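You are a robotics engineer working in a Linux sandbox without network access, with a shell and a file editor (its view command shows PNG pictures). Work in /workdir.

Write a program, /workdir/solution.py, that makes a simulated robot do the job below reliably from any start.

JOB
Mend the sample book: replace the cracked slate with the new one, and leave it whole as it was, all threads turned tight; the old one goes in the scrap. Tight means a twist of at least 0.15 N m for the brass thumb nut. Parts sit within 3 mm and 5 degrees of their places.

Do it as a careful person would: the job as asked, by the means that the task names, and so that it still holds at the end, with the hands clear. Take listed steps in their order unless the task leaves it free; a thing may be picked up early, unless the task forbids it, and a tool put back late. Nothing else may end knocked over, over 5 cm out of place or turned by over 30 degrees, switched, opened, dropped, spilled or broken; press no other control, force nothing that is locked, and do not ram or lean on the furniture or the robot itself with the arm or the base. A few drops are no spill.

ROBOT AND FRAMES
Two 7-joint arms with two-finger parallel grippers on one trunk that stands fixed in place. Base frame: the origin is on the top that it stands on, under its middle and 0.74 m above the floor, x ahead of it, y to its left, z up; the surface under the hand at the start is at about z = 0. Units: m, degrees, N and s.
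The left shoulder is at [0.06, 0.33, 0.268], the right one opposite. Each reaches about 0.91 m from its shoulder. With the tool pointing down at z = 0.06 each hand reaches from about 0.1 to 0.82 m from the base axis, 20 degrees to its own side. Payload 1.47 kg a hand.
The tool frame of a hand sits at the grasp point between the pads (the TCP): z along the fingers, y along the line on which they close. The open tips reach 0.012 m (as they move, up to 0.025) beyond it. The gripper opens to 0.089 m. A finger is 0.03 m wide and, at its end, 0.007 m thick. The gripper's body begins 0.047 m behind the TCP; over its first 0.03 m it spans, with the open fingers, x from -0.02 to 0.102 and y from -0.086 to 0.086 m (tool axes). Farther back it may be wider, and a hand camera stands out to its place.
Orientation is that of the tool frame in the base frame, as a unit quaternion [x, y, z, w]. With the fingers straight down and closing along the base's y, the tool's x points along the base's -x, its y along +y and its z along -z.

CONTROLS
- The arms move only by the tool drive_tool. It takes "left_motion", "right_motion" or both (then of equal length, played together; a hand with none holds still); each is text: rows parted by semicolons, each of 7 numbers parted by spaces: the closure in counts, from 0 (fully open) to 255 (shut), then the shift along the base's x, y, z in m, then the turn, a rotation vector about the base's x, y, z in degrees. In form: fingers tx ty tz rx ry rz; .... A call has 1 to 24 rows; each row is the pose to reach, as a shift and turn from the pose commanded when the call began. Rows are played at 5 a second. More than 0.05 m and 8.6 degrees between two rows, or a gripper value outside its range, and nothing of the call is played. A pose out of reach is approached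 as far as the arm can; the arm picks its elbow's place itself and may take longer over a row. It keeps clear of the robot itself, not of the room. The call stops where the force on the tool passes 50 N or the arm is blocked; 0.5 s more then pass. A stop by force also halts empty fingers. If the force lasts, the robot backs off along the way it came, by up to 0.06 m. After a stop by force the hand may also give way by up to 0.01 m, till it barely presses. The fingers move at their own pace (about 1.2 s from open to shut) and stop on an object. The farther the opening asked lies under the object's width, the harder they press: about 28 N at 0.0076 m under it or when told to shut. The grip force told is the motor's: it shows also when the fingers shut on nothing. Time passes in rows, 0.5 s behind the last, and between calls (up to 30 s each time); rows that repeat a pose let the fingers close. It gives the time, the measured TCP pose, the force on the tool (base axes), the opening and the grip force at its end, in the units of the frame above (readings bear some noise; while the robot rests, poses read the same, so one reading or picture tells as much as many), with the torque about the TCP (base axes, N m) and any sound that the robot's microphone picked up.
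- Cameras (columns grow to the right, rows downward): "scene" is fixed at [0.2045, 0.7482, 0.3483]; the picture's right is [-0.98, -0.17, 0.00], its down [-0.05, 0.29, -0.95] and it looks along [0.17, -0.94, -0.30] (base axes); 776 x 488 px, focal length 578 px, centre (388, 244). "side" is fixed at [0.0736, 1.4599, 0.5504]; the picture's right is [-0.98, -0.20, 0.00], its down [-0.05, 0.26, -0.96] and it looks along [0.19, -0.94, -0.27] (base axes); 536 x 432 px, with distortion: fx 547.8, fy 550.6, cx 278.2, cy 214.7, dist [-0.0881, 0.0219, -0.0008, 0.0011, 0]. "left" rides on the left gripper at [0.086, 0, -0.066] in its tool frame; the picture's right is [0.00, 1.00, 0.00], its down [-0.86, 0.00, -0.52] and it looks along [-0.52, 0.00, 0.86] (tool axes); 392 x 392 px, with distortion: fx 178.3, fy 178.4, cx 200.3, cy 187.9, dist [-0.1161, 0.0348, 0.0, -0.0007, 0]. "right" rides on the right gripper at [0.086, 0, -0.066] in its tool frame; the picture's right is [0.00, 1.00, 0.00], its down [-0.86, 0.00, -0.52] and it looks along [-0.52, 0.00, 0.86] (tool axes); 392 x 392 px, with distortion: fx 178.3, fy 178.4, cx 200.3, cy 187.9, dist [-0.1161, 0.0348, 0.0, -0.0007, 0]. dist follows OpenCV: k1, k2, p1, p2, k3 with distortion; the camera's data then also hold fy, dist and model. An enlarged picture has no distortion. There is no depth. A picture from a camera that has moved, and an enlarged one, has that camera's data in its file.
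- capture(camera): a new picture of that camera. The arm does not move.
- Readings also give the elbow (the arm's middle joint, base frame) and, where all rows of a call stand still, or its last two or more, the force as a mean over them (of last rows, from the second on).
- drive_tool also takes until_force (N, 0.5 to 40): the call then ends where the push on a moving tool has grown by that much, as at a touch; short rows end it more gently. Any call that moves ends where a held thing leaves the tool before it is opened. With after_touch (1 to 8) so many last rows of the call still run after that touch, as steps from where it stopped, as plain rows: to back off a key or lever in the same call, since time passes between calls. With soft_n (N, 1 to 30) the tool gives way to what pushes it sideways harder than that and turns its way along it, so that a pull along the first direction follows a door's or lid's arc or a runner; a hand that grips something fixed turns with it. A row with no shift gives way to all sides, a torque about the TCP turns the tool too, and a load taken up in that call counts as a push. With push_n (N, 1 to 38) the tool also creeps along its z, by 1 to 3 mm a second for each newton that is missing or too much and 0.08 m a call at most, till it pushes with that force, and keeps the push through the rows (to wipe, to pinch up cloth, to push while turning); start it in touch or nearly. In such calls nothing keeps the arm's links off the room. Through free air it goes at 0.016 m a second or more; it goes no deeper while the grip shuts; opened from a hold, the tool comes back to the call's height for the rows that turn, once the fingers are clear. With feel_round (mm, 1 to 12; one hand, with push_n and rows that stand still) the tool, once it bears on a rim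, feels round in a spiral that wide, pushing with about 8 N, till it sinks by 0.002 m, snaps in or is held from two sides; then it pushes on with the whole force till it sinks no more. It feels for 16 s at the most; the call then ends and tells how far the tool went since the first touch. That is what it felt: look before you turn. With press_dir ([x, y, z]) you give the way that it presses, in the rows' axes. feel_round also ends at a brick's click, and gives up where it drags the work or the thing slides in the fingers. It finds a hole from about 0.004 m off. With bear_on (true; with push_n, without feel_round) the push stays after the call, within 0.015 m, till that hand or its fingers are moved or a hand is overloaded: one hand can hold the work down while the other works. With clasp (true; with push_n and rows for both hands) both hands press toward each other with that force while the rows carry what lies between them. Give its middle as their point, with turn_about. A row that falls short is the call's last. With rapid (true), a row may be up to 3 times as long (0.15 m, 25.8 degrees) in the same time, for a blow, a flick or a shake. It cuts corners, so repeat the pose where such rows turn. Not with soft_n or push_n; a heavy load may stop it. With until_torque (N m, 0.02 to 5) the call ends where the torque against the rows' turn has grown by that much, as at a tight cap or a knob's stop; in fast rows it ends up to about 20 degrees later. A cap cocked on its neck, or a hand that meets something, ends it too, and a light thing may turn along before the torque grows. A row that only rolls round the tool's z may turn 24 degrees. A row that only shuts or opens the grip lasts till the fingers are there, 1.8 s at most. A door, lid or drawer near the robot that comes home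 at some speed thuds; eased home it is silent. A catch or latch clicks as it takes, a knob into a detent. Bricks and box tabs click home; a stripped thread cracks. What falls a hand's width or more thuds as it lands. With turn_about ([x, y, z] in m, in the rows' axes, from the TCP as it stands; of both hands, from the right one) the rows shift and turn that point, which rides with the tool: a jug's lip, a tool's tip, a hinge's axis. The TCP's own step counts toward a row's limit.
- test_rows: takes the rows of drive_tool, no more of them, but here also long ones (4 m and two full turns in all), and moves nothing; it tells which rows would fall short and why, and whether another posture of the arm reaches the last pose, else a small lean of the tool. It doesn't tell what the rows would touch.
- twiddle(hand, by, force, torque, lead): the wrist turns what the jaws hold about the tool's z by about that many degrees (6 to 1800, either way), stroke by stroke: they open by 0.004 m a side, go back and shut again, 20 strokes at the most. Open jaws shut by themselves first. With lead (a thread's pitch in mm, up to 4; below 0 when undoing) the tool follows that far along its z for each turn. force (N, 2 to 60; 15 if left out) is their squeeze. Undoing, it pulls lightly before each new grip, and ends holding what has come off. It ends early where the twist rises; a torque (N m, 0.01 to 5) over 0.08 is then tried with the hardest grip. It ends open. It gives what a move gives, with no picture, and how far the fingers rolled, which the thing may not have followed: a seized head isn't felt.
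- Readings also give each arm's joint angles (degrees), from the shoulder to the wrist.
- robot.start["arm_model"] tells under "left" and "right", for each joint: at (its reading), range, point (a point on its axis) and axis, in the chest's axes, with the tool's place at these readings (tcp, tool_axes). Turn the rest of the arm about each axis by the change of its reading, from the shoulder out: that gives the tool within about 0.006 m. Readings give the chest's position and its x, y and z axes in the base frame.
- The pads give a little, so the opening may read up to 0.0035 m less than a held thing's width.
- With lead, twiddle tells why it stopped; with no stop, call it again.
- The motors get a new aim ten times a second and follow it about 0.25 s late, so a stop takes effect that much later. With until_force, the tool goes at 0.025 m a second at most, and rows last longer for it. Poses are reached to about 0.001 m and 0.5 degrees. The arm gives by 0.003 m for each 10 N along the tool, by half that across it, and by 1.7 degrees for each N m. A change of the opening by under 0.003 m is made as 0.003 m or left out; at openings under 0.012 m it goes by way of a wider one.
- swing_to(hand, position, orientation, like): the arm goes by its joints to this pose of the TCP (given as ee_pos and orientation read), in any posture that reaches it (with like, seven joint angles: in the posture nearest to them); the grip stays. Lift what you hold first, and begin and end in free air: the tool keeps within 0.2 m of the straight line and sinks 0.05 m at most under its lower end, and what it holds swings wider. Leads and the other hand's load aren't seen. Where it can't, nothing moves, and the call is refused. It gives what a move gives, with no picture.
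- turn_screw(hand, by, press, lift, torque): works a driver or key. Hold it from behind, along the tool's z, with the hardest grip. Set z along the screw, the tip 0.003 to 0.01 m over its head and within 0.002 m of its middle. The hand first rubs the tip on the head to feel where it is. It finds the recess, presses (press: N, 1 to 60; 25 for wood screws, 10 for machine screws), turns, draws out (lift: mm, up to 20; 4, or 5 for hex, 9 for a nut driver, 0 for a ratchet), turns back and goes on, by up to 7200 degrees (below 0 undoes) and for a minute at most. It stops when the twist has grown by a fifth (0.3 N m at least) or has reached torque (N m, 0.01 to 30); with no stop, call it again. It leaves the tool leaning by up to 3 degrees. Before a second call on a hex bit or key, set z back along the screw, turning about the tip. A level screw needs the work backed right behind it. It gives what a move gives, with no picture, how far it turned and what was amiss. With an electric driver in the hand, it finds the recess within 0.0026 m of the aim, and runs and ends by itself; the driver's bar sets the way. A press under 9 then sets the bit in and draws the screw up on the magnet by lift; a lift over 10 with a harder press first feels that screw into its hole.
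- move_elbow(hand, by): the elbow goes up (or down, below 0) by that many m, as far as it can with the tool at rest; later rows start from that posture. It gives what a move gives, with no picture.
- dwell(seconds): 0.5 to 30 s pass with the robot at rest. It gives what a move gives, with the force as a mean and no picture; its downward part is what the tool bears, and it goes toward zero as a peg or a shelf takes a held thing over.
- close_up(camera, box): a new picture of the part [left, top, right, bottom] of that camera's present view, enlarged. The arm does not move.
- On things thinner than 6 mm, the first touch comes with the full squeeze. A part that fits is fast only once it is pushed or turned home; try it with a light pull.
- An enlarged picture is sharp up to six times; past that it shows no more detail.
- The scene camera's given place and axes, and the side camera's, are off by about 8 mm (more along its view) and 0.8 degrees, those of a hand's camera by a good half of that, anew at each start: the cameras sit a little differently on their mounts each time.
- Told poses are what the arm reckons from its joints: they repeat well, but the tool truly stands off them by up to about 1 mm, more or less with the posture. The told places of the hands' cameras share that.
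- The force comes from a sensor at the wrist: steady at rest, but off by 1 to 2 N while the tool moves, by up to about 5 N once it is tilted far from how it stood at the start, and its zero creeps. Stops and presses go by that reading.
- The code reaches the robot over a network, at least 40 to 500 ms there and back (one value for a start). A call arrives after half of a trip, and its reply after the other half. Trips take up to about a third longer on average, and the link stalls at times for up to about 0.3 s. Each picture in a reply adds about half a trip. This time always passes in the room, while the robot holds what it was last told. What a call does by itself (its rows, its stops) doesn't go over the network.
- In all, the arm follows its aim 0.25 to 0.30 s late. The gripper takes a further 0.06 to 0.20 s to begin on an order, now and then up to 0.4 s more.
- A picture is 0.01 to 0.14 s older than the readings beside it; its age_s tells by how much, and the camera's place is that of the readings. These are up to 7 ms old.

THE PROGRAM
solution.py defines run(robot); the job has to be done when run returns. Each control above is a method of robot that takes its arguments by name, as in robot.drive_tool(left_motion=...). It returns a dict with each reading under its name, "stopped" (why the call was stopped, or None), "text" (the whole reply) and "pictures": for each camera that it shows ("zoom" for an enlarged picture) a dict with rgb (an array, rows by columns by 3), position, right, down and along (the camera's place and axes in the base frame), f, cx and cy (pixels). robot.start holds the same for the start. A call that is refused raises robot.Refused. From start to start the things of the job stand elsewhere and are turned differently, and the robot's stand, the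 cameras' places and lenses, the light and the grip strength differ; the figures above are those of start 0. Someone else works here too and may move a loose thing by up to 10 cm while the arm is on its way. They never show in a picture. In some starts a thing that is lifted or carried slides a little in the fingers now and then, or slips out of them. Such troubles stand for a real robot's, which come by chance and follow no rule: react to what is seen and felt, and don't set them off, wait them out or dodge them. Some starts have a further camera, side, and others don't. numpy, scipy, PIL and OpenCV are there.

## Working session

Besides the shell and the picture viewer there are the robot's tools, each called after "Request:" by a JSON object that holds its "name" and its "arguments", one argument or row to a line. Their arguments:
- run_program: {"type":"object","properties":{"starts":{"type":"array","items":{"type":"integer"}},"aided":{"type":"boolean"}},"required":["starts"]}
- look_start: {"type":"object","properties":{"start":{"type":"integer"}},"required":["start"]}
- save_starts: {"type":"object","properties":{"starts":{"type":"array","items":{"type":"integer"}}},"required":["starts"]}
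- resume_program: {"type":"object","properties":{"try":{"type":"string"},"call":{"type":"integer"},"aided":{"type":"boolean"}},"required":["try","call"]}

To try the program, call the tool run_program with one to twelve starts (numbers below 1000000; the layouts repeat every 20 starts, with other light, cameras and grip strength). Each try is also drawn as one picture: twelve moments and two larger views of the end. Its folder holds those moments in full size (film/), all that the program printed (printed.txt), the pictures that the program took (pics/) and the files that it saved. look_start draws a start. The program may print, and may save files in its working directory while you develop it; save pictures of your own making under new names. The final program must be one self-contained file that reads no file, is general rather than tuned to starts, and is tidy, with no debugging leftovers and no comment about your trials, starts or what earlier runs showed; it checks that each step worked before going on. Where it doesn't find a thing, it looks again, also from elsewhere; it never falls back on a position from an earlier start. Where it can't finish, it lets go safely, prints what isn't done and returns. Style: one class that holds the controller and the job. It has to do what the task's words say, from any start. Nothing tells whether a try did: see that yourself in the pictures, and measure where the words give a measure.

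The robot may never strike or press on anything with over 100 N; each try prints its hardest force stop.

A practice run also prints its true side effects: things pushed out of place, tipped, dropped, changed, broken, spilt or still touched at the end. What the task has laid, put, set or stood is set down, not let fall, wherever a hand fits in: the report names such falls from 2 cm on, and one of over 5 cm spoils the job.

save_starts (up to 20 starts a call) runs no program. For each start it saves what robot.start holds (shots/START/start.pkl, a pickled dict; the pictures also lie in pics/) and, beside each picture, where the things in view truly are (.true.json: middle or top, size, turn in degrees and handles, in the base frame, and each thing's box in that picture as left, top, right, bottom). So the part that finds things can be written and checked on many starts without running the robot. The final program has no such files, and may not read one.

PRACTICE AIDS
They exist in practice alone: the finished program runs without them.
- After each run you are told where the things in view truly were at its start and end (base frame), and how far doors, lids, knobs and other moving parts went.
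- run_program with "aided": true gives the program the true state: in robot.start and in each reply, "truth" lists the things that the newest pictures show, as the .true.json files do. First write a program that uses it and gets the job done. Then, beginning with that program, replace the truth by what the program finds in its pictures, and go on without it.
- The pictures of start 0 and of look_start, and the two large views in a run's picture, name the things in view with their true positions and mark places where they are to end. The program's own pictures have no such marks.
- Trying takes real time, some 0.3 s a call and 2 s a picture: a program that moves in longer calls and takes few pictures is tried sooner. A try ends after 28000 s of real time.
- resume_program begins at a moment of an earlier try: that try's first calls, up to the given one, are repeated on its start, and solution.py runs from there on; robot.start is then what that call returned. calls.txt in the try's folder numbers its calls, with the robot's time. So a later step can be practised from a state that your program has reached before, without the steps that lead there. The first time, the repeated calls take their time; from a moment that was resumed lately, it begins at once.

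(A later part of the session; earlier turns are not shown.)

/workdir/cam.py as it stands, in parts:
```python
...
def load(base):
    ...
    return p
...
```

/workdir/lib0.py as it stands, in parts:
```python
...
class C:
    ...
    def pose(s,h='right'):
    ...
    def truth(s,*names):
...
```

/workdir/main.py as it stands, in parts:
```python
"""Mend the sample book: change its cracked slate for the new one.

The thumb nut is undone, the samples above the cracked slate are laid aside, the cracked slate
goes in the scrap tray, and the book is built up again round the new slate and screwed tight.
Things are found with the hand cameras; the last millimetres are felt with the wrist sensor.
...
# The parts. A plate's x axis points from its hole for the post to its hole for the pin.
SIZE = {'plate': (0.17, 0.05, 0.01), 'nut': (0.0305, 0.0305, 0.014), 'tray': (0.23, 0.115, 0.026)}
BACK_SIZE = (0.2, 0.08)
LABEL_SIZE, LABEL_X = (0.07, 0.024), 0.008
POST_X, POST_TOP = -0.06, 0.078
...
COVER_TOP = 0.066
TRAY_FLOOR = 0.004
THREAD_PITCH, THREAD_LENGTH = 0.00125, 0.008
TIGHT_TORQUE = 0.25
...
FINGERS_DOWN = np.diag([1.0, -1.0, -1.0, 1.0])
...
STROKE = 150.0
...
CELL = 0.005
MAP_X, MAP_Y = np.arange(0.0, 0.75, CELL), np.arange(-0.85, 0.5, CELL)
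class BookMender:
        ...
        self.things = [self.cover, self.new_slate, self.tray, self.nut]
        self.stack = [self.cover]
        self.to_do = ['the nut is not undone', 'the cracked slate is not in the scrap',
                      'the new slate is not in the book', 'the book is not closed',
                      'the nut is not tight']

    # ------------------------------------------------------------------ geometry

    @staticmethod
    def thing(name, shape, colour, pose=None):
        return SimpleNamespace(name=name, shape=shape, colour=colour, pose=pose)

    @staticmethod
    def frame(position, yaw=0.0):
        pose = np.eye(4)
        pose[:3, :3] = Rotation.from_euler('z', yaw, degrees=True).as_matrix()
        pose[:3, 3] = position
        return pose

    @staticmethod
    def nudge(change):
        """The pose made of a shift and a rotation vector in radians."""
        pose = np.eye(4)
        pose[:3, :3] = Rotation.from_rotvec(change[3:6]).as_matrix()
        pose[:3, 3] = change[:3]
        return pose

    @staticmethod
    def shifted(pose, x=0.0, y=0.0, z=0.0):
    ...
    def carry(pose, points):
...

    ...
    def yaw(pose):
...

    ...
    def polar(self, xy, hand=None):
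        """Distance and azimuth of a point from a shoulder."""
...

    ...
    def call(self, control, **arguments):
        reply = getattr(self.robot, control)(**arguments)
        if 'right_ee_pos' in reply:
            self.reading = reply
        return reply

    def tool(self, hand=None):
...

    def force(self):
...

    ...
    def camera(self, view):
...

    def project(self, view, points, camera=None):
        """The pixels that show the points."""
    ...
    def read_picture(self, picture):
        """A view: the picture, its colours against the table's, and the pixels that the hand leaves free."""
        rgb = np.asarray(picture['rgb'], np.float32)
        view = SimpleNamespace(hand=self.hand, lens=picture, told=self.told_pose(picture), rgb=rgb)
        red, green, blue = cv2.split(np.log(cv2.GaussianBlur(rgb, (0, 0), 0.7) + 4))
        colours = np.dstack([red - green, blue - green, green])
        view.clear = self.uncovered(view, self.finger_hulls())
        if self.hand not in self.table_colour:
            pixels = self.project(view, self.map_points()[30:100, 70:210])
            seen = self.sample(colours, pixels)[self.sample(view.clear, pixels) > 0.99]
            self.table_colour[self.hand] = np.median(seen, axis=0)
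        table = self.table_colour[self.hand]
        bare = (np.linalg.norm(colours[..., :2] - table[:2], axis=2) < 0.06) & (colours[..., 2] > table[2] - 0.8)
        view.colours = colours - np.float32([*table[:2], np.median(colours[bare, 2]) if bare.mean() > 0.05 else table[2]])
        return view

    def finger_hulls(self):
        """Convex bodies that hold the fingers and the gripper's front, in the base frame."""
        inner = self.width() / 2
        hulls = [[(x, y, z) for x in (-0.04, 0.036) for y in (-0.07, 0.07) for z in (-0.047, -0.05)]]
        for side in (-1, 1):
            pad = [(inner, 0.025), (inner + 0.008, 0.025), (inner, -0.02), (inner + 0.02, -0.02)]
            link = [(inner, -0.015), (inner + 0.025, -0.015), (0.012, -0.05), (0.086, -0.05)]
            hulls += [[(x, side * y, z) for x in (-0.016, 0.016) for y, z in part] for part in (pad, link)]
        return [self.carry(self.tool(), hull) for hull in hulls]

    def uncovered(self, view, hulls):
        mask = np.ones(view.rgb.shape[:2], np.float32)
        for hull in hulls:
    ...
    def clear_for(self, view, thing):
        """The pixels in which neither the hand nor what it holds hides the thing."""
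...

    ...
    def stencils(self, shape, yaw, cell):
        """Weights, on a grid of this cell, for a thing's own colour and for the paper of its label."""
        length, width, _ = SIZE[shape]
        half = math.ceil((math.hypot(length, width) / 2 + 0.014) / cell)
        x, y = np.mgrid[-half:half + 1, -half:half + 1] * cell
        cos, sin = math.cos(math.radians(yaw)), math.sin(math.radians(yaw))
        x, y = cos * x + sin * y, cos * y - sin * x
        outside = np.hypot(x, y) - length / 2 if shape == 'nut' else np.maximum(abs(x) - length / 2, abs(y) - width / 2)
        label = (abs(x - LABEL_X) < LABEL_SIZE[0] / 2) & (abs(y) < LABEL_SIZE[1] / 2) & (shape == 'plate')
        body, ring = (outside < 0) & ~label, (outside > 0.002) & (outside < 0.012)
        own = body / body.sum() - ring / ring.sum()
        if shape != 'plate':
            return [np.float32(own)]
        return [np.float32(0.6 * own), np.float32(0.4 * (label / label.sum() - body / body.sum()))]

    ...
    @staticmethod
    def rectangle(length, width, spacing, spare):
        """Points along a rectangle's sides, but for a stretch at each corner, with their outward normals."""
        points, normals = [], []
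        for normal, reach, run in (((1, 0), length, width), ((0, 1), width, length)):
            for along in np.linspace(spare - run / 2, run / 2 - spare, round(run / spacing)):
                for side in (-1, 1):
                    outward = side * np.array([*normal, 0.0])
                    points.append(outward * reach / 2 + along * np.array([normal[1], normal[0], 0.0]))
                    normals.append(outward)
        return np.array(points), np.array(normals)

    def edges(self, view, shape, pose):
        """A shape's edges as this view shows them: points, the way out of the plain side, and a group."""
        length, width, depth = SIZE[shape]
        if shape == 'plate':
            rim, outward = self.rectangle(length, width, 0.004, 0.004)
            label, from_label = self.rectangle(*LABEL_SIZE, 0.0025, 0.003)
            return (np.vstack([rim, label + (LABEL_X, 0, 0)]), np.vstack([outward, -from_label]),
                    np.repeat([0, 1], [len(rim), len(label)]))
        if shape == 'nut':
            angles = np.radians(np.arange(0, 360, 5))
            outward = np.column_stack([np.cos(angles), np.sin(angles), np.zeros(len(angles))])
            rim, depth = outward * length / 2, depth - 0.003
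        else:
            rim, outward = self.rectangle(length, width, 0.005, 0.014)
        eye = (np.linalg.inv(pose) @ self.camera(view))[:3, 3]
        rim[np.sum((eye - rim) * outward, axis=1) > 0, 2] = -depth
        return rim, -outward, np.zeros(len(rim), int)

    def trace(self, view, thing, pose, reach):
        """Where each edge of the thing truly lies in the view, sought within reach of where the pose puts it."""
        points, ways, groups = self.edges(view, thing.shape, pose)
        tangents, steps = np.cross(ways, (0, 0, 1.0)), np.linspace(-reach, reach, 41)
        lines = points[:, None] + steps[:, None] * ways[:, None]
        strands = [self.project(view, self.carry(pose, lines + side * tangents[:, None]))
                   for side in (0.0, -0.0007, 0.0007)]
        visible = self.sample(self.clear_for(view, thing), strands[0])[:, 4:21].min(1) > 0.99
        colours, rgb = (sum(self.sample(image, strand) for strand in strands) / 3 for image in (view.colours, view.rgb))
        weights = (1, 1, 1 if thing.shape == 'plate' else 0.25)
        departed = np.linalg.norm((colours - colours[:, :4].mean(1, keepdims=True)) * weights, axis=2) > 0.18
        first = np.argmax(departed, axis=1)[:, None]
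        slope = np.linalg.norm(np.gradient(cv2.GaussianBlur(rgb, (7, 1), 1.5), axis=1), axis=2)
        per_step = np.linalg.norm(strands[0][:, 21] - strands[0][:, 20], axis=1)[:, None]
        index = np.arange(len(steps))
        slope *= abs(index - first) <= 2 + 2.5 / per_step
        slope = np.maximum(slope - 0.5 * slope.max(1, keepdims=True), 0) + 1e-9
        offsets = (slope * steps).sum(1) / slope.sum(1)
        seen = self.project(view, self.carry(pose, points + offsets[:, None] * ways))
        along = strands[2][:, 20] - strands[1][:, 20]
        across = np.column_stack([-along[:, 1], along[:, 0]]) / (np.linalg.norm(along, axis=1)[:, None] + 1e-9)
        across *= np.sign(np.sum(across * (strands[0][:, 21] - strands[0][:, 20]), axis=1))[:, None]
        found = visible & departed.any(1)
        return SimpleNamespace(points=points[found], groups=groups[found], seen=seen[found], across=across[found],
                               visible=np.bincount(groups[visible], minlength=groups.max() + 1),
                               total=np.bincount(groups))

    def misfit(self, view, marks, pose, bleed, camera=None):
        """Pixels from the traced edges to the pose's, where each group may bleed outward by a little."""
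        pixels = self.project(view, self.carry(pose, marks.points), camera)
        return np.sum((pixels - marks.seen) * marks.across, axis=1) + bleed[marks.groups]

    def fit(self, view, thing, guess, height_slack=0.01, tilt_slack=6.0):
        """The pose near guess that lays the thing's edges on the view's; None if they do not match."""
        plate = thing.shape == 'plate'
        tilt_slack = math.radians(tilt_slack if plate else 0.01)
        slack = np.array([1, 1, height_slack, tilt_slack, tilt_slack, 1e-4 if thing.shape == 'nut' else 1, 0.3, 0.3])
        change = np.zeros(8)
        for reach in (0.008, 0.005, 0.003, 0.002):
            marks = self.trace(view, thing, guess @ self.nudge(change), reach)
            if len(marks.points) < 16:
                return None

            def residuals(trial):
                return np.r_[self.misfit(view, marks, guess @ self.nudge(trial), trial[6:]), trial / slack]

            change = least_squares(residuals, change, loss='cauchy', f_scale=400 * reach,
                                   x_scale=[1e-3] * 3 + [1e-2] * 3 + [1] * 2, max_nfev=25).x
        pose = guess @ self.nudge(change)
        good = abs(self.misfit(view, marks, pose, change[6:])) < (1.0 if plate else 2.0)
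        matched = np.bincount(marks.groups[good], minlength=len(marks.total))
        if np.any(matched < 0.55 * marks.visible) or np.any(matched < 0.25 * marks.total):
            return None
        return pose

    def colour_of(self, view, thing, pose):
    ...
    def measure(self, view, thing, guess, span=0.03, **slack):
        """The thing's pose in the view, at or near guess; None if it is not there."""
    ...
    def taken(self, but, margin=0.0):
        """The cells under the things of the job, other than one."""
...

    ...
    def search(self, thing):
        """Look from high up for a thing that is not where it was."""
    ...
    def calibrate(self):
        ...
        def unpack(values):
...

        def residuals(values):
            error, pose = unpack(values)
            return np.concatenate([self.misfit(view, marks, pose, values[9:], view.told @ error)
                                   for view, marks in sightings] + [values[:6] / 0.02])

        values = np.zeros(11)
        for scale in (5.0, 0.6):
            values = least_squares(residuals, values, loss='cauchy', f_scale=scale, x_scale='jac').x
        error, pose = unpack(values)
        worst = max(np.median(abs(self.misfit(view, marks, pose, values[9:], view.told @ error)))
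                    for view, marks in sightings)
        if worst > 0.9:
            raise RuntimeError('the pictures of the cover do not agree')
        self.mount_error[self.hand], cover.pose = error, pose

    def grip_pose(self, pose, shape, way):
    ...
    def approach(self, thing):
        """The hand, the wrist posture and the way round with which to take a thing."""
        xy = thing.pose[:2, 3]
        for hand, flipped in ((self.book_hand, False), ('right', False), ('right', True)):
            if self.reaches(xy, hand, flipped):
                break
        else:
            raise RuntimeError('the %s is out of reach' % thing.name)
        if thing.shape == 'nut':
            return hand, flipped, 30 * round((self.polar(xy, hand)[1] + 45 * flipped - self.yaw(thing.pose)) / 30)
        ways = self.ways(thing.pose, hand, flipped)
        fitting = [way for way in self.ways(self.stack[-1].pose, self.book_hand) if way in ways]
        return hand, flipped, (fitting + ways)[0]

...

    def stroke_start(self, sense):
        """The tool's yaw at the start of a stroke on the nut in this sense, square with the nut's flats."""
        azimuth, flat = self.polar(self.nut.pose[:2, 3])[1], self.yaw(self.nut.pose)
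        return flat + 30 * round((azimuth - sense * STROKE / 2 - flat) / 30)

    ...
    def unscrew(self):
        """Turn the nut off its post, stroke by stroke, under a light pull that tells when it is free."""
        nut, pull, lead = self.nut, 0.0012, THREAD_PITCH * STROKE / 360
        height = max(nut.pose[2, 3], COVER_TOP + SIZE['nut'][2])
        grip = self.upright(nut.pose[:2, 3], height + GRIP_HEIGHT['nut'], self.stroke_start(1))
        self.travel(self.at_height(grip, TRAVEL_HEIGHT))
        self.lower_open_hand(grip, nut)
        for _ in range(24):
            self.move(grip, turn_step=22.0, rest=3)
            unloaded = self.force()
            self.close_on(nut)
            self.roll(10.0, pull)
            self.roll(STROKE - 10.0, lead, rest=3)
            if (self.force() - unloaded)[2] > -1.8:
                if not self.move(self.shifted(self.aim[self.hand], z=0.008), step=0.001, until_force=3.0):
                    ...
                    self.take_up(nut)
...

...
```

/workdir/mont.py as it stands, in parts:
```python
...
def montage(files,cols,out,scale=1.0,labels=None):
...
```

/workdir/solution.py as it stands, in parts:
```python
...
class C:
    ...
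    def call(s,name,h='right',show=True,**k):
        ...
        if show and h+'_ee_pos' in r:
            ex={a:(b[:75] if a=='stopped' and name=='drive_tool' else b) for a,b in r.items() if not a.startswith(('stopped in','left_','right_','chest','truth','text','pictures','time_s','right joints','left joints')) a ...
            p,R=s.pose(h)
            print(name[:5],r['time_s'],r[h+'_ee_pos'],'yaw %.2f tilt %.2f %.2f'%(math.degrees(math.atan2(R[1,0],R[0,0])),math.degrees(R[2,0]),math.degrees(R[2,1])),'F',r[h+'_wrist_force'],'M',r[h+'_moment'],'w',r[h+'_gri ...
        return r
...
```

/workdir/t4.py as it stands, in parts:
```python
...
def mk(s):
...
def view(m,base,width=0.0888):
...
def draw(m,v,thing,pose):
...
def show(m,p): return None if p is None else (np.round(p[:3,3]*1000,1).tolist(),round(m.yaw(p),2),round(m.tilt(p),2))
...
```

View /workdir/v/a.png

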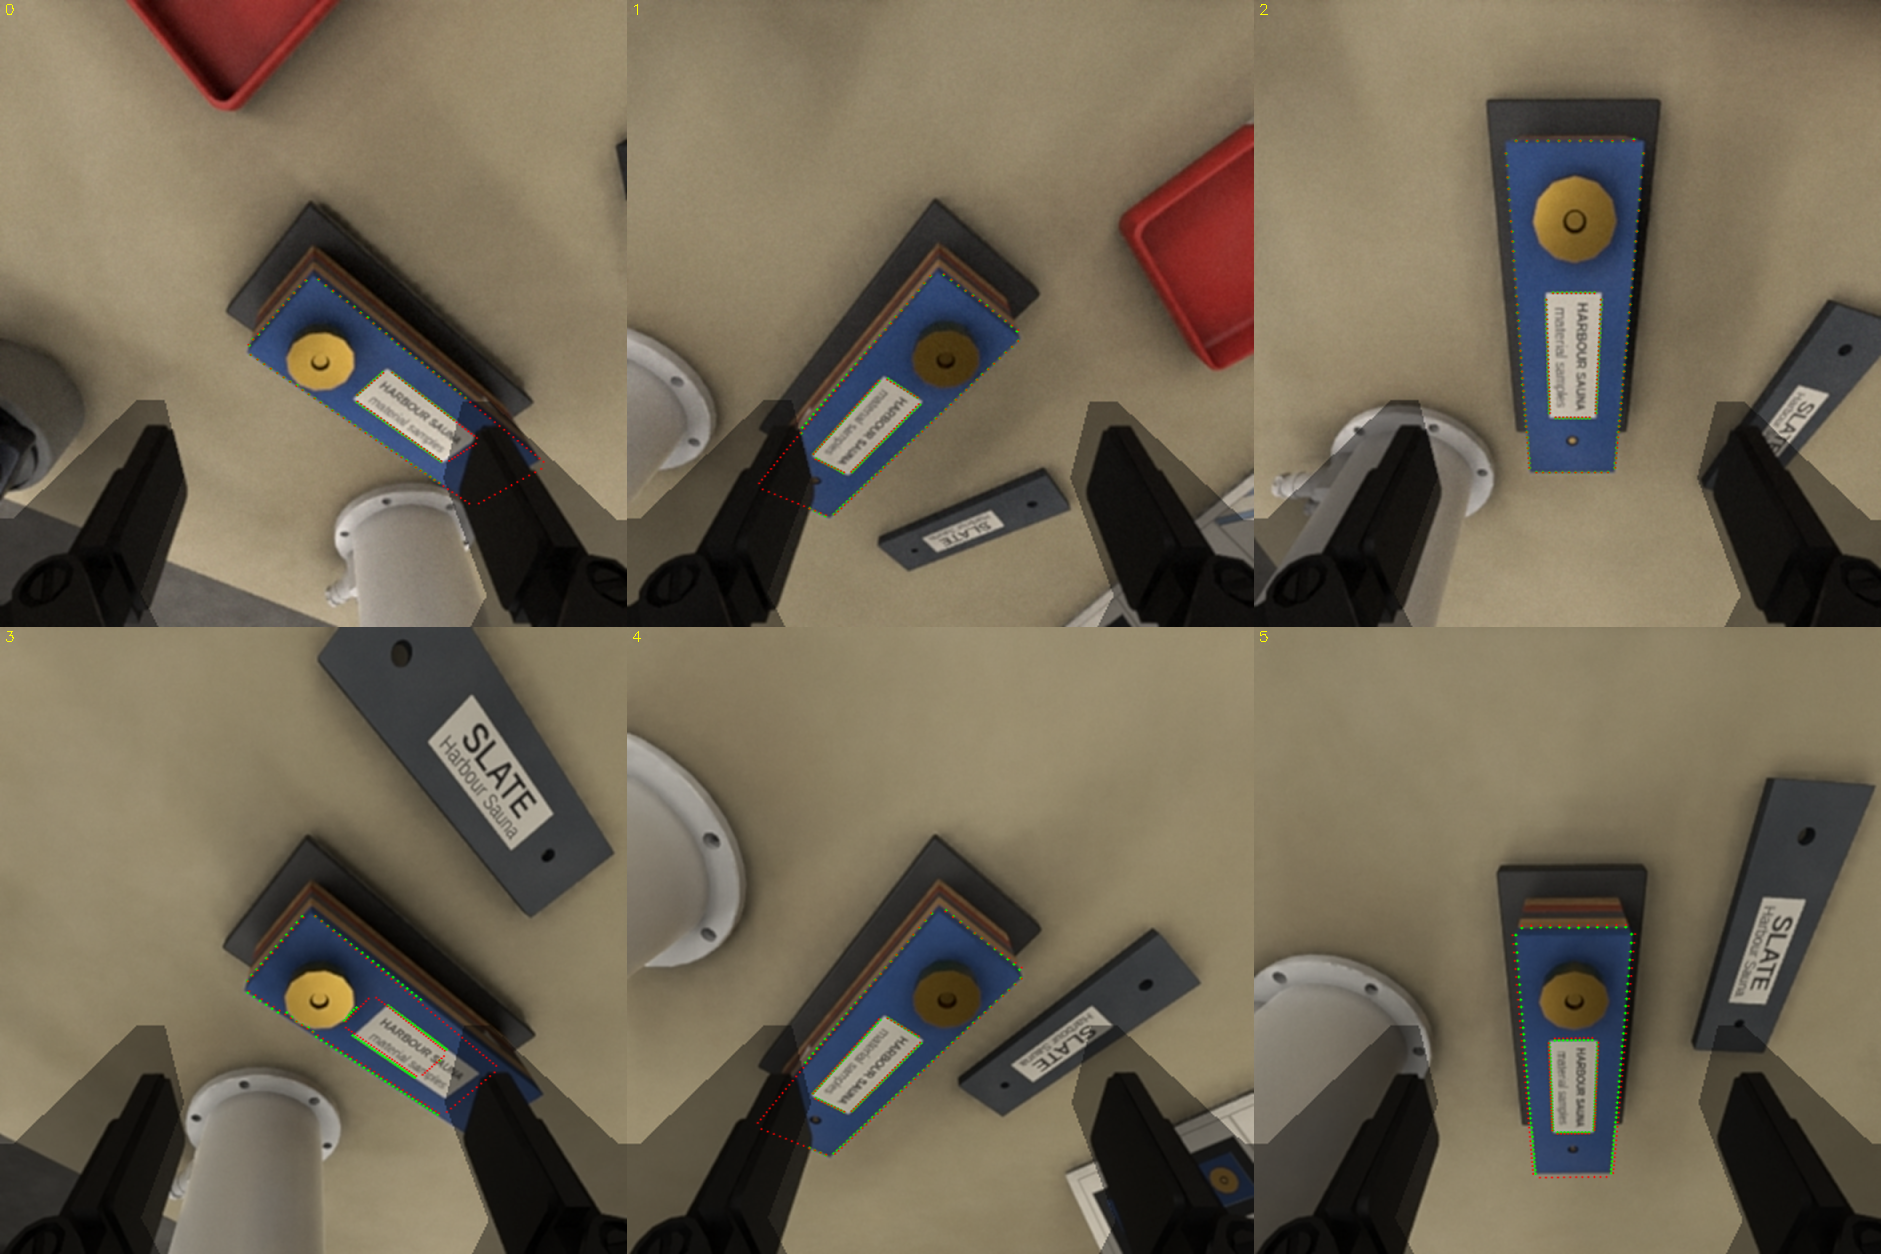

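```bash
cd /workdir; cat > ed.py <<'E'
def sub(old,new,f='main.py',n=1):
    s=open(f).read()
    assert s.count(old)==n,(s.count(old),old)
    open(f,'w').write(s.replace(old,new))
def method(name,new,f='main.py'):
    import re
    s=open(f).read()
    m=re.search(r'(    @staticmethod\n)?    def '+name+r'\(.*?(?=\n    (def |@static|# ---)|\n\ndef )',s,re.S)
    assert m,name
    open(f,'w').write(s[:m.start()]+new.strip('\n')+'\n'+s[m.end():] if new.strip() else s[:m.start()]+s[m.end()+1:])
E
cat > e.py <<'E'
from ed import *
method('finger_hulls','''
    def finger_hulls(self):
        """Convex bodies that hold the fingers and the gripper's front, in the base frame."""
        inner = self.width() / 2
        tip = 0.026 - 3.6 * (self.width() - 0.03) ** 2
        hulls = [[(x, y, z) for x in (-0.04, 0.036) for y in (-0.07, 0.07) for z in (-0.047, -0.05)]]
        for side in (-1, 1):
            pad = [(inner, tip), (inner + 0.008, tip), (inner, tip - 0.045), (inner + 0.016, tip - 0.045)]
            link = [(inner, tip - 0.045), (inner + 0.022, tip - 0.045), (inner * 0.6, -0.05), (inner + 0.03, -0.05)]
            hulls += [[(x, side * y, z) for x in (-0.015, 0.015) for y, z in part] for part in (pad, link)]
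        return [self.carry(self.tool(), hull) for hull in hulls]
''')
method('rectangle','''
    @staticmethod
    def rectangle(length, width, spacing, spare):
        """Points along a rectangle's sides, but for its corners; their outward normals; their sides' numbers."""
        points, normals, sides = [], [], []
        for side, (x, y) in enumerate(((1, 0), (-1, 0), (0, 1), (0, -1))):
            run = width if x else length
            for along in np.linspace(spare - run / 2, run / 2 - spare, round(run / spacing)):
                points.append((x * length / 2 + along * y, y * width / 2 + along * x, 0.0))
                normals.append((x, y, 0.0))
                sides.append(side)
        return np.array(points), np.array(normals), np.array(sides)
''')
method('edges','''
    def edges(self, view, shape, pose):
        """A shape's edges in this view: points, the ways from their plain side across them, and their numbers.

        A plate is traced outward from its top face, to its outline (edges 0 to 3) and to its label
        (4 to 7); the nut and the tray are traced inward from their surroundings, to their silhouette.
        """
        length, width, depth = SIZE[shape]
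        if shape == 'nut':
            angles = np.radians(np.arange(0, 360, 5))
            outward = np.column_stack([np.cos(angles), np.sin(angles), np.zeros(len(angles))])
            rim, sides = outward * length / 2, np.arange(len(angles)) * 4 // len(angles)
        else:
            rim, outward, sides = self.rectangle(length, width, 0.003, 0.004 if shape == 'plate' else 0.014)
        sight = (np.linalg.inv(pose) @ self.camera(view))[:3, 3] - rim
        facing = np.sum(sight * outward, axis=1) / sight[:, 2]
        if shape != 'plate':
            rim[facing > 0, 2] = -(NUT_FLATS if shape == 'nut' else depth)
            return rim, -outward, sides
        label, from_label, label_sides = self.rectangle(*LABEL_SIZE, 0.002, 0.003)
        sharp = facing < 0.02
        return (np.vstack([rim[sharp], label + (LABEL_X, 0, 0)]), np.vstack([outward[sharp], -from_label]),
                np.r_[sides[sharp], label_sides + 4])
''')
sub("TRAY_FLOOR = 0.004\n","NUT_FLATS = 0.011\nTRAY_FLOOR = 0.004\n")
sub("points, ways, groups = self.edges","points, ways, edges = self.edges")
sub('''        return SimpleNamespace(points=points[found], groups=groups[found], seen=seen[found], across=across[found],
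                               visible=np.bincount(groups[visible], minlength=groups.max() + 1),
                               total=np.bincount(groups))''','''        return SimpleNamespace(points=points[found], edges=edges[found], seen=seen[found], across=across[found],
                               visible=np.bincount(edges[visible], minlength=8))''')
sub('''where each group may bleed outward by a little."""''','''where outline and label may each bleed a little."""''')
sub("bleed[marks.groups]","bleed[marks.edges // 4]")
sub('''        matched = np.bincount(marks.groups[good], minlength=len(marks.total))
        if np.any(matched < 0.55 * marks.visible) or np.any(matched < 0.25 * marks.total):
            return None
        return pose
''','''        matched = np.bincount(marks.edges[good], minlength=8)
        confirmed = (matched >= 4) & (matched >= 0.4 * marks.visible)
        if matched.sum() < 0.6 * marks.visible.sum() or np.sum(~confirmed & (marks.visible >= 8)) > 1:
            return None
        if plate:
            return pose if confirmed[[0, 1, 4, 5]].sum() >= 2 and confirmed[[2, 3, 6, 7]].sum() >= 3 else None
        return pose if confirmed.sum() >= 3 or (thing is self.held and confirmed.sum() >= 2) else None
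''')
E
python3 e.py; cat > t6.py <<'E'
from t4 import *
def calib(m,vs,free=False):
    cover=m.cover; sight=[]
    for v in vs:
        p=m.measure(v,cover,cover.pose); print('    ',show(m,p))
        if p is not None: sight.append((v,m.trace(v,cover,p,0.002)))
    def res(x):
        e,p=m.nudge(x[:6]),cover.pose@m.nudge([*x[6:8],0,0,0,x[8]])
        out=[]
        for v,k in sight:
            k2=types.SimpleNamespace(**vars(k)); k2.points=k.points.copy(); L=k.edges>3
            if free: k2.points[L]=(k.points[L]-[LABEL_X,0,0])*[1+x[11],1+x[12],0]+[LABEL_X+x[13],0,x[14]]
            out.append(m.misfit(v,k2,p,x[9:11],v.told@e))
        return np.concatenate(out+[x[:6]/0.02])
    x=np.zeros(15 if free else 11)
    for sc in (5,0.6): x=least_squares(res,x,loss='cauchy',f_scale=sc,x_scale='jac').x
    r=res(x); m.mount_error['right']=m.nudge(x[:6]); cover.pose=cover.pose@m.nudge([*x[6:8],0,0,0,x[8]])
    print('  mount',x[:3]*1000,np.degrees(x[3:6]),'book',show(m,cover.pose),'bleed',x[9:11],'med %.2f'%np.median(abs(r)),x[11:]*[70,24,1000,1000] if free else '')
if __name__=='__main__':
  for s in (4,8,9,13,14,18):
    m=mk(s); T=json.load(open(f'runs/014_start{s}/truth.json')); c=T['sample book cover']; print(s,c['centre'],c['yaw'],T['brass thumb nut']['centre'])
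    view(m,f'runs/014_start{s}/pics/011_right')
    m.cover.pose=m.frame((*c['centre'][:2],.066),c['yaw'])
    vs=[view(m,f[:-4]) for f in sorted(glob.glob(f'runs/014_start{s}/pics/0*_zoom.png'))]
    import io,contextlib
    b=io.StringIO()
    with contextlib.redirect_stdout(b): calib(m,vs)
    print(b.getvalue().splitlines()[-1], b.getvalue().count('None'))
    calib(m,vs,True)
    g=m.cover.pose@m.frame((POST_X,0,.014)); print('   nut',show(m,g)[0],[(show(m,m.measure(v,m.nut,g)) or [0])[0] for v in vs])
E
python3 t6.py
```

```text
4 [0.193, -0.188, 0.061] -93.0 [0.196, -0.128, 0.073]
  mount [-2.4374  0.4455 -9.6288] [-0.3466 -0.2875  0.0922] book ([192.0, -188.7, 66.0], -92.98, 0.0) bleed [-0.1426 -0.3152] med 0.15  0
     ([193.2, -188.2, 68.3], -94.15, 2.39)
     ([191.1, -190.0, 64.1], -92.88, 0.65)
     ([192.5, -189.6, 64.5], -93.06, 1.11)
     ([192.1, -187.8, 67.0], -92.94, 0.5)
     ([192.0, -188.7, 66.4], -92.96, 0.42)
  mount [ -2.3451   1.1884 -10.6681] [-0.2693 -0.344   0.0614] book ([191.9, -189.3, 66.0], -92.97, 0.0) bleed [ 0.1817 -0.8107] med 0.09 [-0.8478 -0.8419 -0.6074  0.8815]
   nut [195.0, -129.4, 80.0] [[191.1, -128.2, 74.9], [192.4, -130.9, 75.7], [197.8, -132.0, 73.1], [194.9, -132.8, 74.7], [195.1, -130.9, 73.3]]
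8 [0.343, -0.161, 0.061] -45.0 [0.301, -0.119, 0.073]
  mount [1.7261 0.1358 1.8972] [-0.0495  0.2178 -0.1984] book ([342.9, -161.5, 66.0], -44.63, 0.0) bleed [-0.2528 -0.1949] med 0.12  0
     ([342.8, -161.8, 65.6], -44.77, 1.05)
     ([343.2, -163.0, 64.5], -44.54, 0.68)
     ([343.9, -161.7, 64.8], -44.69, 0.74)
     ([342.7, -161.4, 66.1], -44.62, 0.12)
     ([342.9, -161.6, 65.8], -44.62, 0.08)
  mount [1.929  0.7825 1.2921] [ 0.0458  0.151  -0.2308] book ([342.9, -161.6, 66.0], -44.62, 0.0) bleed [ 0.0182 -0.3597] med 0.07 [-0.4215 -0.3018 -0.2047  0.7834]
   nut [300.2, -119.4, 80.0] [[297.6, -121.4, 75.5], [299.8, -123.1, 75.3], [304.7, -119.7, 73.1], [303.0, -122.5, 73.4], [301.2, -120.5, 73.9]]
9 [0.171, -0.083, 0.061] -103.0 [0.184, -0.024, 0.073]
  mount [-3.5758 -0.6219  2.9617] [-0.1177 -0.0013 -0.3528] book ([169.6, -83.7, 66.0], -103.08, 0.0) bleed [-0.2906 -0.1534] med 0.11  0
     ([171.1, -83.3, 68.3], -104.08, 2.1)
     ([169.0, -84.6, 64.9], -103.0, 0.57)
     ([169.8, -84.5, 65.3], -103.06, 0.65)
     ([171.7, -76.0, 67.6], -104.25, 7.17)
     ([169.6, -83.8, 65.8], -103.06, 0.18)
  mount [-3.5554  0.1829  1.7829] [ 0.0385 -0.0381 -0.3561] book ([169.6, -83.5, 66.0], -103.09, 0.0) bleed [ 0.0488 -0.0213] med 0.09 [0.4754 0.2478 0.3914 0.5673]
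   nut [183.2, -25.1, 80.0] [[180.6, -24.2, 76.3], [180.7, -26.9, 76.0], [185.0, -28.8, 74.3], [182.7, -28.5, 75.5], [183.0, -26.7, 74.2]]
13 [0.356, -0.184, 0.061] -78.0 [0.344, -0.125, 0.073]
  mount [0.592  4.1581 6.144 ] [-0.0042  0.1521 -0.001 ] book ([356.5, -183.4, 66.0], -77.72, 0.0) bleed [-0.283  -0.1084] med 0.15  0
     ([356.8, -183.4, 66.6], -78.12, 1.29)
     ([356.4, -184.3, 64.8], -77.64, 0.44)
     ([356.9, -183.8, 65.4], -77.71, 0.69)
     ([356.6, -184.3, 65.4], -77.67, 0.05)
     ([356.5, -183.6, 65.6], -77.71, 0.2)
  mount [0.6591 4.6211 5.7965] [ 0.0738  0.1141 -0.0093] book ([356.5, -183.5, 66.0], -77.72, 0.0) bleed [-0.1317 -0.1098] med 0.15 [-0.0562  0.0086  0.0073  0.4034]
   nut [343.7, -124.9, 80.0] [[340.8, -125.1, 75.7], [342.3, -126.6, 76.1], [346.4, -126.9, 74.7], [344.3, -128.2, 75.1], [343.9, -125.8, 74.7]]
14 [0.236, -0.135, 0.061] -150.0 [0.288, -0.106, 0.073]
  mount [-3.7165  2.6569  3.7073] [ 0.0784 -0.5936 -0.5707] book ([234.9, -137.4, 66.0], -149.65, 0.0) bleed [-0.2922 -0.1651] med 0.10  1
     ([236.0, -138.1, 68.3], -150.77, 1.82)
     None
     ([234.2, -138.4, 64.6], -149.64, 0.46)
     ([234.5, -137.6, 65.5], -149.64, 0.41)
     ([234.8, -137.4, 65.5], -149.68, 0.1)
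  mount [-3.3584  3.4801  3.0842] [ 0.2295 -0.7028 -0.6424] book ([234.8, -137.4, 66.0], -149.66, 0.0) bleed [-0.0648 -0.2221] med 0.08 [-0.1156 -0.1647 -0.1789  0.7843]
   nut [286.6, -107.1, 80.0] [[285.1, -104.0, 74.7], [284.0, -106.3, 75.7], [285.5, -110.7, 74.6], [284.0, -108.9, 75.1], [285.8, -108.0, 73.7]]
18 [0.216, -0.287, 0.061] -81.0 [0.207, -0.228, 0.073]
  mount [-3.8211 -4.9556 -6.3386] [-0.33    0.1155  0.2126] book ([216.5, -287.1, 66.0], -80.72, 0.0) bleed [-0.3284 -0.2603] med 0.11  0
     ([217.3, -286.5, 67.5], -81.61, 1.97)
     ([216.0, -288.7, 64.2], -80.64, 0.79)
     ([217.4, -288.5, 64.3], -80.88, 0.55)
     ([218.3, -295.1, 50.4], -81.25, 12.3)
     ([216.6, -287.5, 65.4], -80.73, 0.15)
  mount [-3.4862 -4.7674 -6.2168] [-0.3285  0.0292  0.1523] book ([216.6, -287.0, 66.0], -80.7, 0.0) bleed [-0.2716 -0.8366] med 0.08 [-1.3861 -1.0731 -0.1263  0.3772]
   nut [206.9, -227.8, 80.0] [[202.8, -228.2, 74.4], [204.7, -231.0, 74.8], [210.6, -231.1, 72.5], [207.8, -232.4, 73.3], [207.6, -231.0, 70.8]]
```

```bash
cd /workdir; cat > e.py <<'E'
from ed import *
sub('''    def fit(self, view, thing, guess, height_slack=0.01, tilt_slack=6.0):''','''    @staticmethod
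    def solve(misfits, start, slack, scale):
        """The values, each within about its slack of zero, that make most misfits small against scale."""
        def residuals(values):
            return np.r_[scale * np.arcsinh(misfits(values) / scale), values / slack]

        return least_squares(residuals, start, x_scale='jac', max_nfev=30).x

    def fit(self, view, thing, guess, height_slack=0.004, tilt_slack=1.5):''')
sub('''
            def residuals(trial):
                return np.r_[self.misfit(view, marks, guess @ self.nudge(trial), trial[6:]), trial / slack]

            change = least_squares(residuals, change, loss='cauchy', f_scale=400 * reach,
                                   x_scale=[1e-3] * 3 + [1e-2] * 3 + [1] * 2, max_nfev=25).x
''','''            change = self.solve(lambda trial: self.misfit(view, marks, guess @ self.nudge(trial), trial[6:]),
                                change, slack, 100 * reach)
''')
sub('''        def residuals(values):
            error, pose = unpack(values)
            return np.concatenate([self.misfit(view, marks, pose, values[9:], view.told @ error)
                                   for view, marks in sightings] + [values[:6] / 0.02])

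        values = np.zeros(11)
        for scale in (5.0, 0.6):
            values = least_squares(residuals, values, loss='cauchy', f_scale=scale, x_scale='jac').x
        error, pose = unpack(values)
        worst = max(np.median(abs(self.misfit(view, marks, pose, values[9:], view.told @ error)))
                    for view, marks in sightings)
        if worst > 0.9:
            raise RuntimeError('the pictures of the cover do not agree')
        self.mount_error[self.hand], cover.pose = error, pose
''','''        def misfits(values):
            error, pose = unpack(values)
            return [self.misfit(view, marks, pose, values[9:], view.told @ error) for view, marks in sightings]

        values, slack = np.zeros(11), np.repeat([0.02, 1.0, 0.3], [6, 3, 2])
        for scale in (5.0, 0.3):
            values = self.solve(lambda trial: np.concatenate(misfits(trial)), values, slack, scale)
        if max(np.median(abs(misfit)) for misfit in misfits(values)) > 0.7:
            raise RuntimeError('the pictures of the cover do not agree')
        self.mount_error[self.hand], cover.pose = unpack(values)
''')
sub("LABEL_SIZE, LABEL_X = (0.07, 0.024), 0.008","LABEL_SIZE, LABEL_CENTRE = (0.07, 0.024), (0.008, 0.0, 0.0005)")
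sub("abs(x - LABEL_X)","abs(x - LABEL_CENTRE[0])")
sub("label + (LABEL_X, 0, 0)","label + LABEL_CENTRE")
E
python3 e.py; cat > t6.py <<'E'
from t4 import *
from mont import montage
def calib(m,vs,free=False):
    cover=m.cover; sight=[]
    for v in vs:
        p=m.measure(v,cover,cover.pose); 
        if free or p is None: print('    ',show(m,p))
        if p is not None: sight.append((v,m.trace(v,cover,p,0.002)))
    def res(x):
        e,p=m.nudge(x[:6]),cover.pose@m.nudge([*x[6:8],0,0,0,x[8]])
        out=[]
        for v,k in sight:
            k2=types.SimpleNamespace(**vars(k)); k2.points=k.points.copy(); L=k.edges>3
            if free: k2.points[L]=k.points[L]+[x[11],0,x[12]]
            out.append(m.misfit(v,k2,p,x[9:11],v.told@e))
        return np.concatenate(out)
    x=np.zeros(13); sl=np.repeat([0.02,1,0.3,0.01],[6,3,2,2])
    for sc in (5,0.3): x=m.solve(res,x,sl,sc)
    r=res(x); m.mount_error['right']=m.nudge(x[:6]); cover.pose=cover.pose@m.nudge([*x[6:8],0,0,0,x[8]])
    if free: print('  mount',x[:3]*1000,np.degrees(x[3:6]),'book',show(m,cover.pose),'bleed',x[9:11],'med %.2f'%np.median(abs(r)),x[11:]*1000)
if __name__=='__main__':
  ims=[]
  for s in (4,8,9,13,14,18):
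    m=mk(s); T=json.load(open(f'runs/014_start{s}/truth.json')); c=T['sample book cover']; print(s,c['centre'],c['yaw'],T['brass thumb nut']['centre'])
    view(m,f'runs/014_start{s}/pics/011_right')
    m.cover.pose=m.frame((*c['centre'][:2],.066),c['yaw'])
    vs=[view(m,f[:-4]) for f in sorted(glob.glob(f'runs/014_start{s}/pics/0*_zoom.png'))]
    calib(m,vs); calib(m,vs,True)
    g=m.cover.pose@m.frame((POST_X,0,.014))
    if s in (8,13):
      for v in vs[1:]:
        c=m.project(v,g[:3,3])*2; im=draw(m,v,m.nut,g); x,y=c.astype(int); ims.append(cv2.resize(im[y-70:y+70,x-70:x+70],None,fx=3,fy=3))
  montage(ims,4,'v/a.png',1)
E
python3 t6.py
```

```text
4 [0.193, -0.188, 0.061] -93.0 [0.196, -0.128, 0.073]
     ([193.3, -187.5, 68.3], -93.2, 0.92)
     ([192.1, -188.3, 66.3], -93.1, 0.13)
     ([191.9, -188.3, 66.1], -92.95, 0.49)
     ([192.1, -187.7, 67.1], -92.94, 0.33)
     ([192.0, -188.4, 67.0], -92.96, 0.24)
  mount [ -2.501    1.3823 -10.5688] [-0.2067 -0.3039  0.0788] book ([191.9, -189.1, 66.0], -92.97, 0.0) bleed [ 0.147  -0.3053] med 0.10 [-0.4167  0.4078]
8 [0.343, -0.161, 0.061] -45.0 [0.301, -0.119, 0.073]
     ([342.9, -161.5, 66.1], -44.72, 0.16)
     ([342.9, -161.6, 66.0], -44.68, 0.12)
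     ([342.9, -161.4, 65.9], -44.65, 0.23)
     ([342.4, -161.2, 66.5], -44.62, 0.05)
     ([342.9, -161.6, 65.9], -44.62, 0.12)
  mount [1.8435 0.8544 1.1731] [ 0.0664  0.1724 -0.2191] book ([342.9, -161.6, 66.0], -44.62, 0.0) bleed [ 0.0371 -0.1693] med 0.07 [-0.1257  0.2999]
9 [0.171, -0.083, 0.061] -103.0 [0.184, -0.024, 0.073]
     ([169.9, -83.5, 66.5], -103.23, 0.13)
     ([169.6, -83.7, 66.0], -103.17, 0.04)
     ([169.4, -83.8, 66.2], -103.13, 0.23)
     ([169.6, -83.6, 65.8], -103.13, 0.42)
     ([169.5, -83.7, 66.0], -103.13, 0.16)
  mount [-3.3332  0.2352  2.1918] [ 0.071  -0.1219 -0.3456] book ([169.5, -83.6, 66.0], -103.13, 0.0) bleed [-0.0965 -0.1418] med 0.09 [ 0.1222 -0.0485]
13 [0.356, -0.184, 0.061] -78.0 [0.344, -0.125, 0.073]
     ([356.9, -183.1, 67.0], -78.14, 0.6)
     ([356.6, -183.2, 66.1], -77.78, 0.12)
     ([356.5, -183.4, 66.1], -77.72, 0.13)
     ([356.4, -183.9, 65.9], -77.69, 0.1)
     ([356.5, -183.6, 65.6], -77.73, 0.13)
  mount [0.5747 4.6305 5.719 ] [0.0703 0.1327 0.0074] book ([356.4, -183.5, 66.0], -77.73, 0.0) bleed [-0.1048 -0.113 ] med 0.15 [ 0.0288 -0.069 ]
14 [0.236, -0.135, 0.061] -150.0 [0.288, -0.106, 0.073]
     None
     ([234.9, -137.4, 66.0], -149.77, 0.4)
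     None
     ([234.8, -137.5, 65.8], -149.6, 0.17)
     ([234.9, -137.3, 65.9], -149.64, 0.26)
     ([234.8, -137.4, 65.7], -149.69, 0.07)
  mount [-3.5439  3.5346  3.0974] [ 0.2322 -0.6613 -0.6118] book ([234.7, -137.4, 66.0], -149.67, 0.0) bleed [-0.0562 -0.1145] med 0.08 [-0.2707  0.3674]
18 [0.216, -0.287, 0.061] -81.0 [0.207, -0.228, 0.073]
     ([217.4, -286.3, 67.7], -81.4, 1.12)
     ([216.5, -287.1, 66.0], -80.83, 0.18)
     ([216.5, -287.3, 66.0], -80.78, 0.14)
     ([216.4, -286.3, 66.7], -80.74, 0.09)
     ([216.5, -287.2, 66.0], -80.75, 0.1)
  mount [-3.6688 -4.0907 -7.0481] [-0.1766  0.0438  0.2024] book ([216.5, -287.1, 66.0], -80.77, 0.0) bleed [-0.0196 -0.2291] med 0.09 [-0.0267  0.2087]
```

View /workdir/v/a.png

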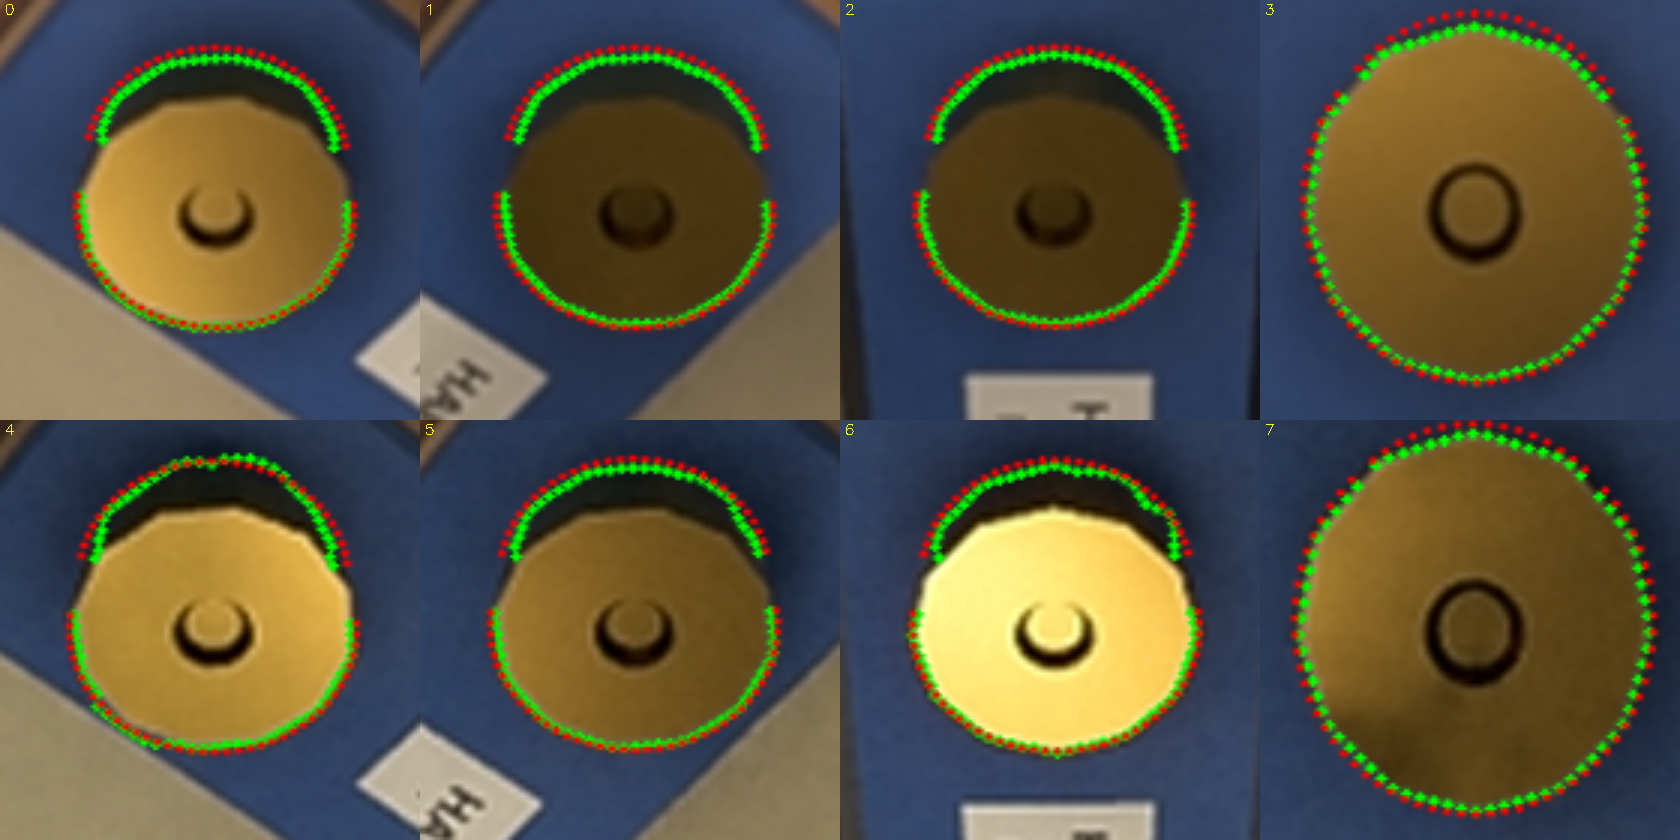

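```bash
cd /workdir; cat > e.py <<'E'
from ed import *
method('edges','''
    def edges(self, view, shape, pose):
        """A shape's edges in this view: points, the ways from their plain side across them, and their numbers.

        A plate and the nut are traced from the top face out to the outline (edges 0 to 3), a plate also
        in to its label (4 to 7). The tray is traced from the table in to its silhouette.
        """
        length, width, depth = SIZE[shape]
        if shape == 'nut':
            angles = np.radians(np.arange(-45, 315, 5))
            outward = np.column_stack([np.cos(angles), np.sin(angles), np.zeros(len(angles))])
            return outward * length / 2, outward, np.arange(len(angles)) * 4 // len(angles)
        rim, outward, sides = self.rectangle(length, width, 0.003, 0.004 if shape == 'plate' else 0.014)
        sight = (np.linalg.inv(pose) @ self.camera(view))[:3, 3] - rim
        wall_shows = np.sum(sight * outward, axis=1) > 0.02 * sight[:, 2]
        if shape == 'tray':
            rim[wall_shows, 2] = -depth
            return rim, -outward, sides
        label, from_label, label_sides = self.rectangle(*LABEL_SIZE, 0.002, 0.003)
        return (np.vstack([rim[~wall_shows], label + LABEL_CENTRE]), np.vstack([outward[~wall_shows], -from_label]),
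                np.r_[sides[~wall_shows], label_sides + 4])
''')
sub("NUT_FLATS = 0.011\n","")
sub("'nut': (0.0305, 0.0305, 0.014)","'nut': (0.0294, 0.0294, 0.014)")
sub("(0.008, 0.0, 0.0005)","(0.008, 0.0, 0.0007)")
sub("weights = (1, 1, 1 if thing.shape == 'plate' else 0.25)","weights = (1, 1, {'plate': 1.0, 'nut': 0.6, 'tray': 0.25}[thing.shape])")
sub("        for reach in (0.008, 0.005, 0.003, 0.002):","        for reach in (0.005 if thing.shape == 'nut' else 0.008, 0.005, 0.003, 0.002):")
sub('''            return hand, flipped, 30 * round((self.polar(xy, hand)[1] + 45 * flipped - self.yaw(thing.pose)) / 30)''','''            return hand, flipped, self.polar(xy, hand)[1] + 45 * flipped - self.yaw(thing.pose)''')
method('stroke_start','')
sub("self.stroke_start(1))","self.polar(nut.pose[:2, 3])[1] - STROKE / 2)")
E
python3 e.py
cat > devtail.py <<'E'


import pickle, traceback, sys
class Dev(BookMender):
    NAMES={'cover':'sample book cover','new slate':'new slate','scrap tray':'scrap tray','thumb nut':'brass thumb nut','cracked slate':'cracked slate'}
    def __init__(s,robot):
        s.f=open('log.txt','w'); s.n=0; s.k=0; s.T={}; s.tape=[]; s.live=not hasattr(robot,'replay')
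        super().__init__(robot)
        s.keep('start',{},robot.start)
    def keep(s,c,a,r):
        for t in r.get('truth',[]): s.T[t['name']]=t
        if not s.live: return
        r=dict(r); r['pictures']={k:{**p,'rgb':cv2.imencode('.png',np.asarray(p['rgb']))[1]} for k,p in (r.get('pictures') or {}).items()}
        s.tape.append((c,a,r))
    def log(s,*a): print(*a,file=s.f,flush=True)
    def P(s,p):
        if p is None: return None
        return '(%.1f %.1f %.1f y%.2f t%.2f,%.2f)'%(*(p[:3,3]*1000),s.yaw(p),math.degrees(p[2,0]),math.degrees(p[2,1]))
    def call(s,control,**a):
        s.n+=1
        try: r=super().call(control,**a)
        except Exception as e:
            s.log(s.n,control,'REFUSED',e); s.tape.append((control,a,str(e))); raise
        s.keep(control,a,r); h=s.hand
        if 'right_ee_pos' in r:
            ex={k:(v[:160] if isinstance(v,str) else v) for k,v in r.items() if not k.startswith(('left_','right_','chest','truth','text','pictures','time_s','right joints','left joints')) and v is not None}
            fr=sys._getframe(1); st=[]
            while fr and len(st)<2:
                n=fr.f_code.co_name
                if n not in('play','move','call','wrapped'): st.append(n)
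                fr=fr.f_back
            s.log(s.n,'%.0fs'%r['time_s'],'<'.join(st),h[0],s.P(s.tool()),'F',s.force().round(1).tolist(),'M',r[h+'_moment'],'w%.1f'%(1000*s.width()),'q',[round(x) for x in r[h+'_joint angles']],ex or '')
        return r
    def fit(s,view,thing,guess,**k):
        p=super().fit(view,thing,guess,**k); s.k+=1
        t=s.T.get(s.NAMES.get(thing.name))
        s.log('   fit',s.k,thing.name,s.P(p),'guess',s.P(guess),('truth %s %s %s'%(t['centre'],t['yaw'],t['tilt'])) if t else '')
        im=np.uint8(view.rgb[...,::-1]*(0.6+0.4*s.clear_for(view,thing)[...,None])).copy(); q=guess if p is None else p
        for x in s.project(view,s.carry(q,s.edges(view,thing.shape,q)[0])): cv2.circle(im,tuple(int(round(np.clip(y,-99,999)*16)) for y in x),10,(0,0,255) if p is None else (0,255,0),-1,cv2.LINE_AA,4)
        cv2.imwrite('fit%03d.jpg'%s.k,im)
        return p
    def calibrate(s):
        super().calibrate(); e=s.mount_error[s.hand]; s.log('   mount',(e[:3,3]*1000).round(1),Rotation.from_matrix(e[:3,:3]).as_rotvec(degrees=True).round(2),s.P(s.cover.pose))
    def inspect_load(s):
        ok=super().inspect_load(); s.log('   in hand',ok,s.P(FINGERS_DOWN@s.in_hand)); return ok
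    def probe(s,goal,top,bottom):
        s.log('   probe',s.P(goal),'%.1f..%.1f'%(top*1e3,bottom*1e3)); r=super().probe(goal,top,bottom); s.log('   ->%.1f'%(r[1]*1e3),r[2]); return r
    def recover(s):
        s.log('   TROUBLE',sys.exc_info()[1]); return super().recover()
    def free_spot(s,thing):
        p=super().free_spot(thing); im=np.dstack([s.free*255,(~s.tall)*255,(~s.taken(thing))*255]).astype(np.uint8)
        i=((p[:2,3]-(MAP_X[0],MAP_Y[0]))/CELL).astype(int); cv2.circle(im,(int(i[1]),int(i[0])),3,(0,0,255),-1); cv2.imwrite('map%03d.png'%s.n,im[::-1,::-1]); return p
def run(robot):
    d=Dev(robot)
    try: d.run()
    except Exception: traceback.print_exc(file=sys.stdout)
    print('calls',d.n,'time',d.reading['time_s'])
    if d.live: pickle.dump(d.tape,open('tape.pkl','wb'))
E
cat main.py devtail.py > solution.py; python3 -c "import solution"
```

```text
(no output)
```

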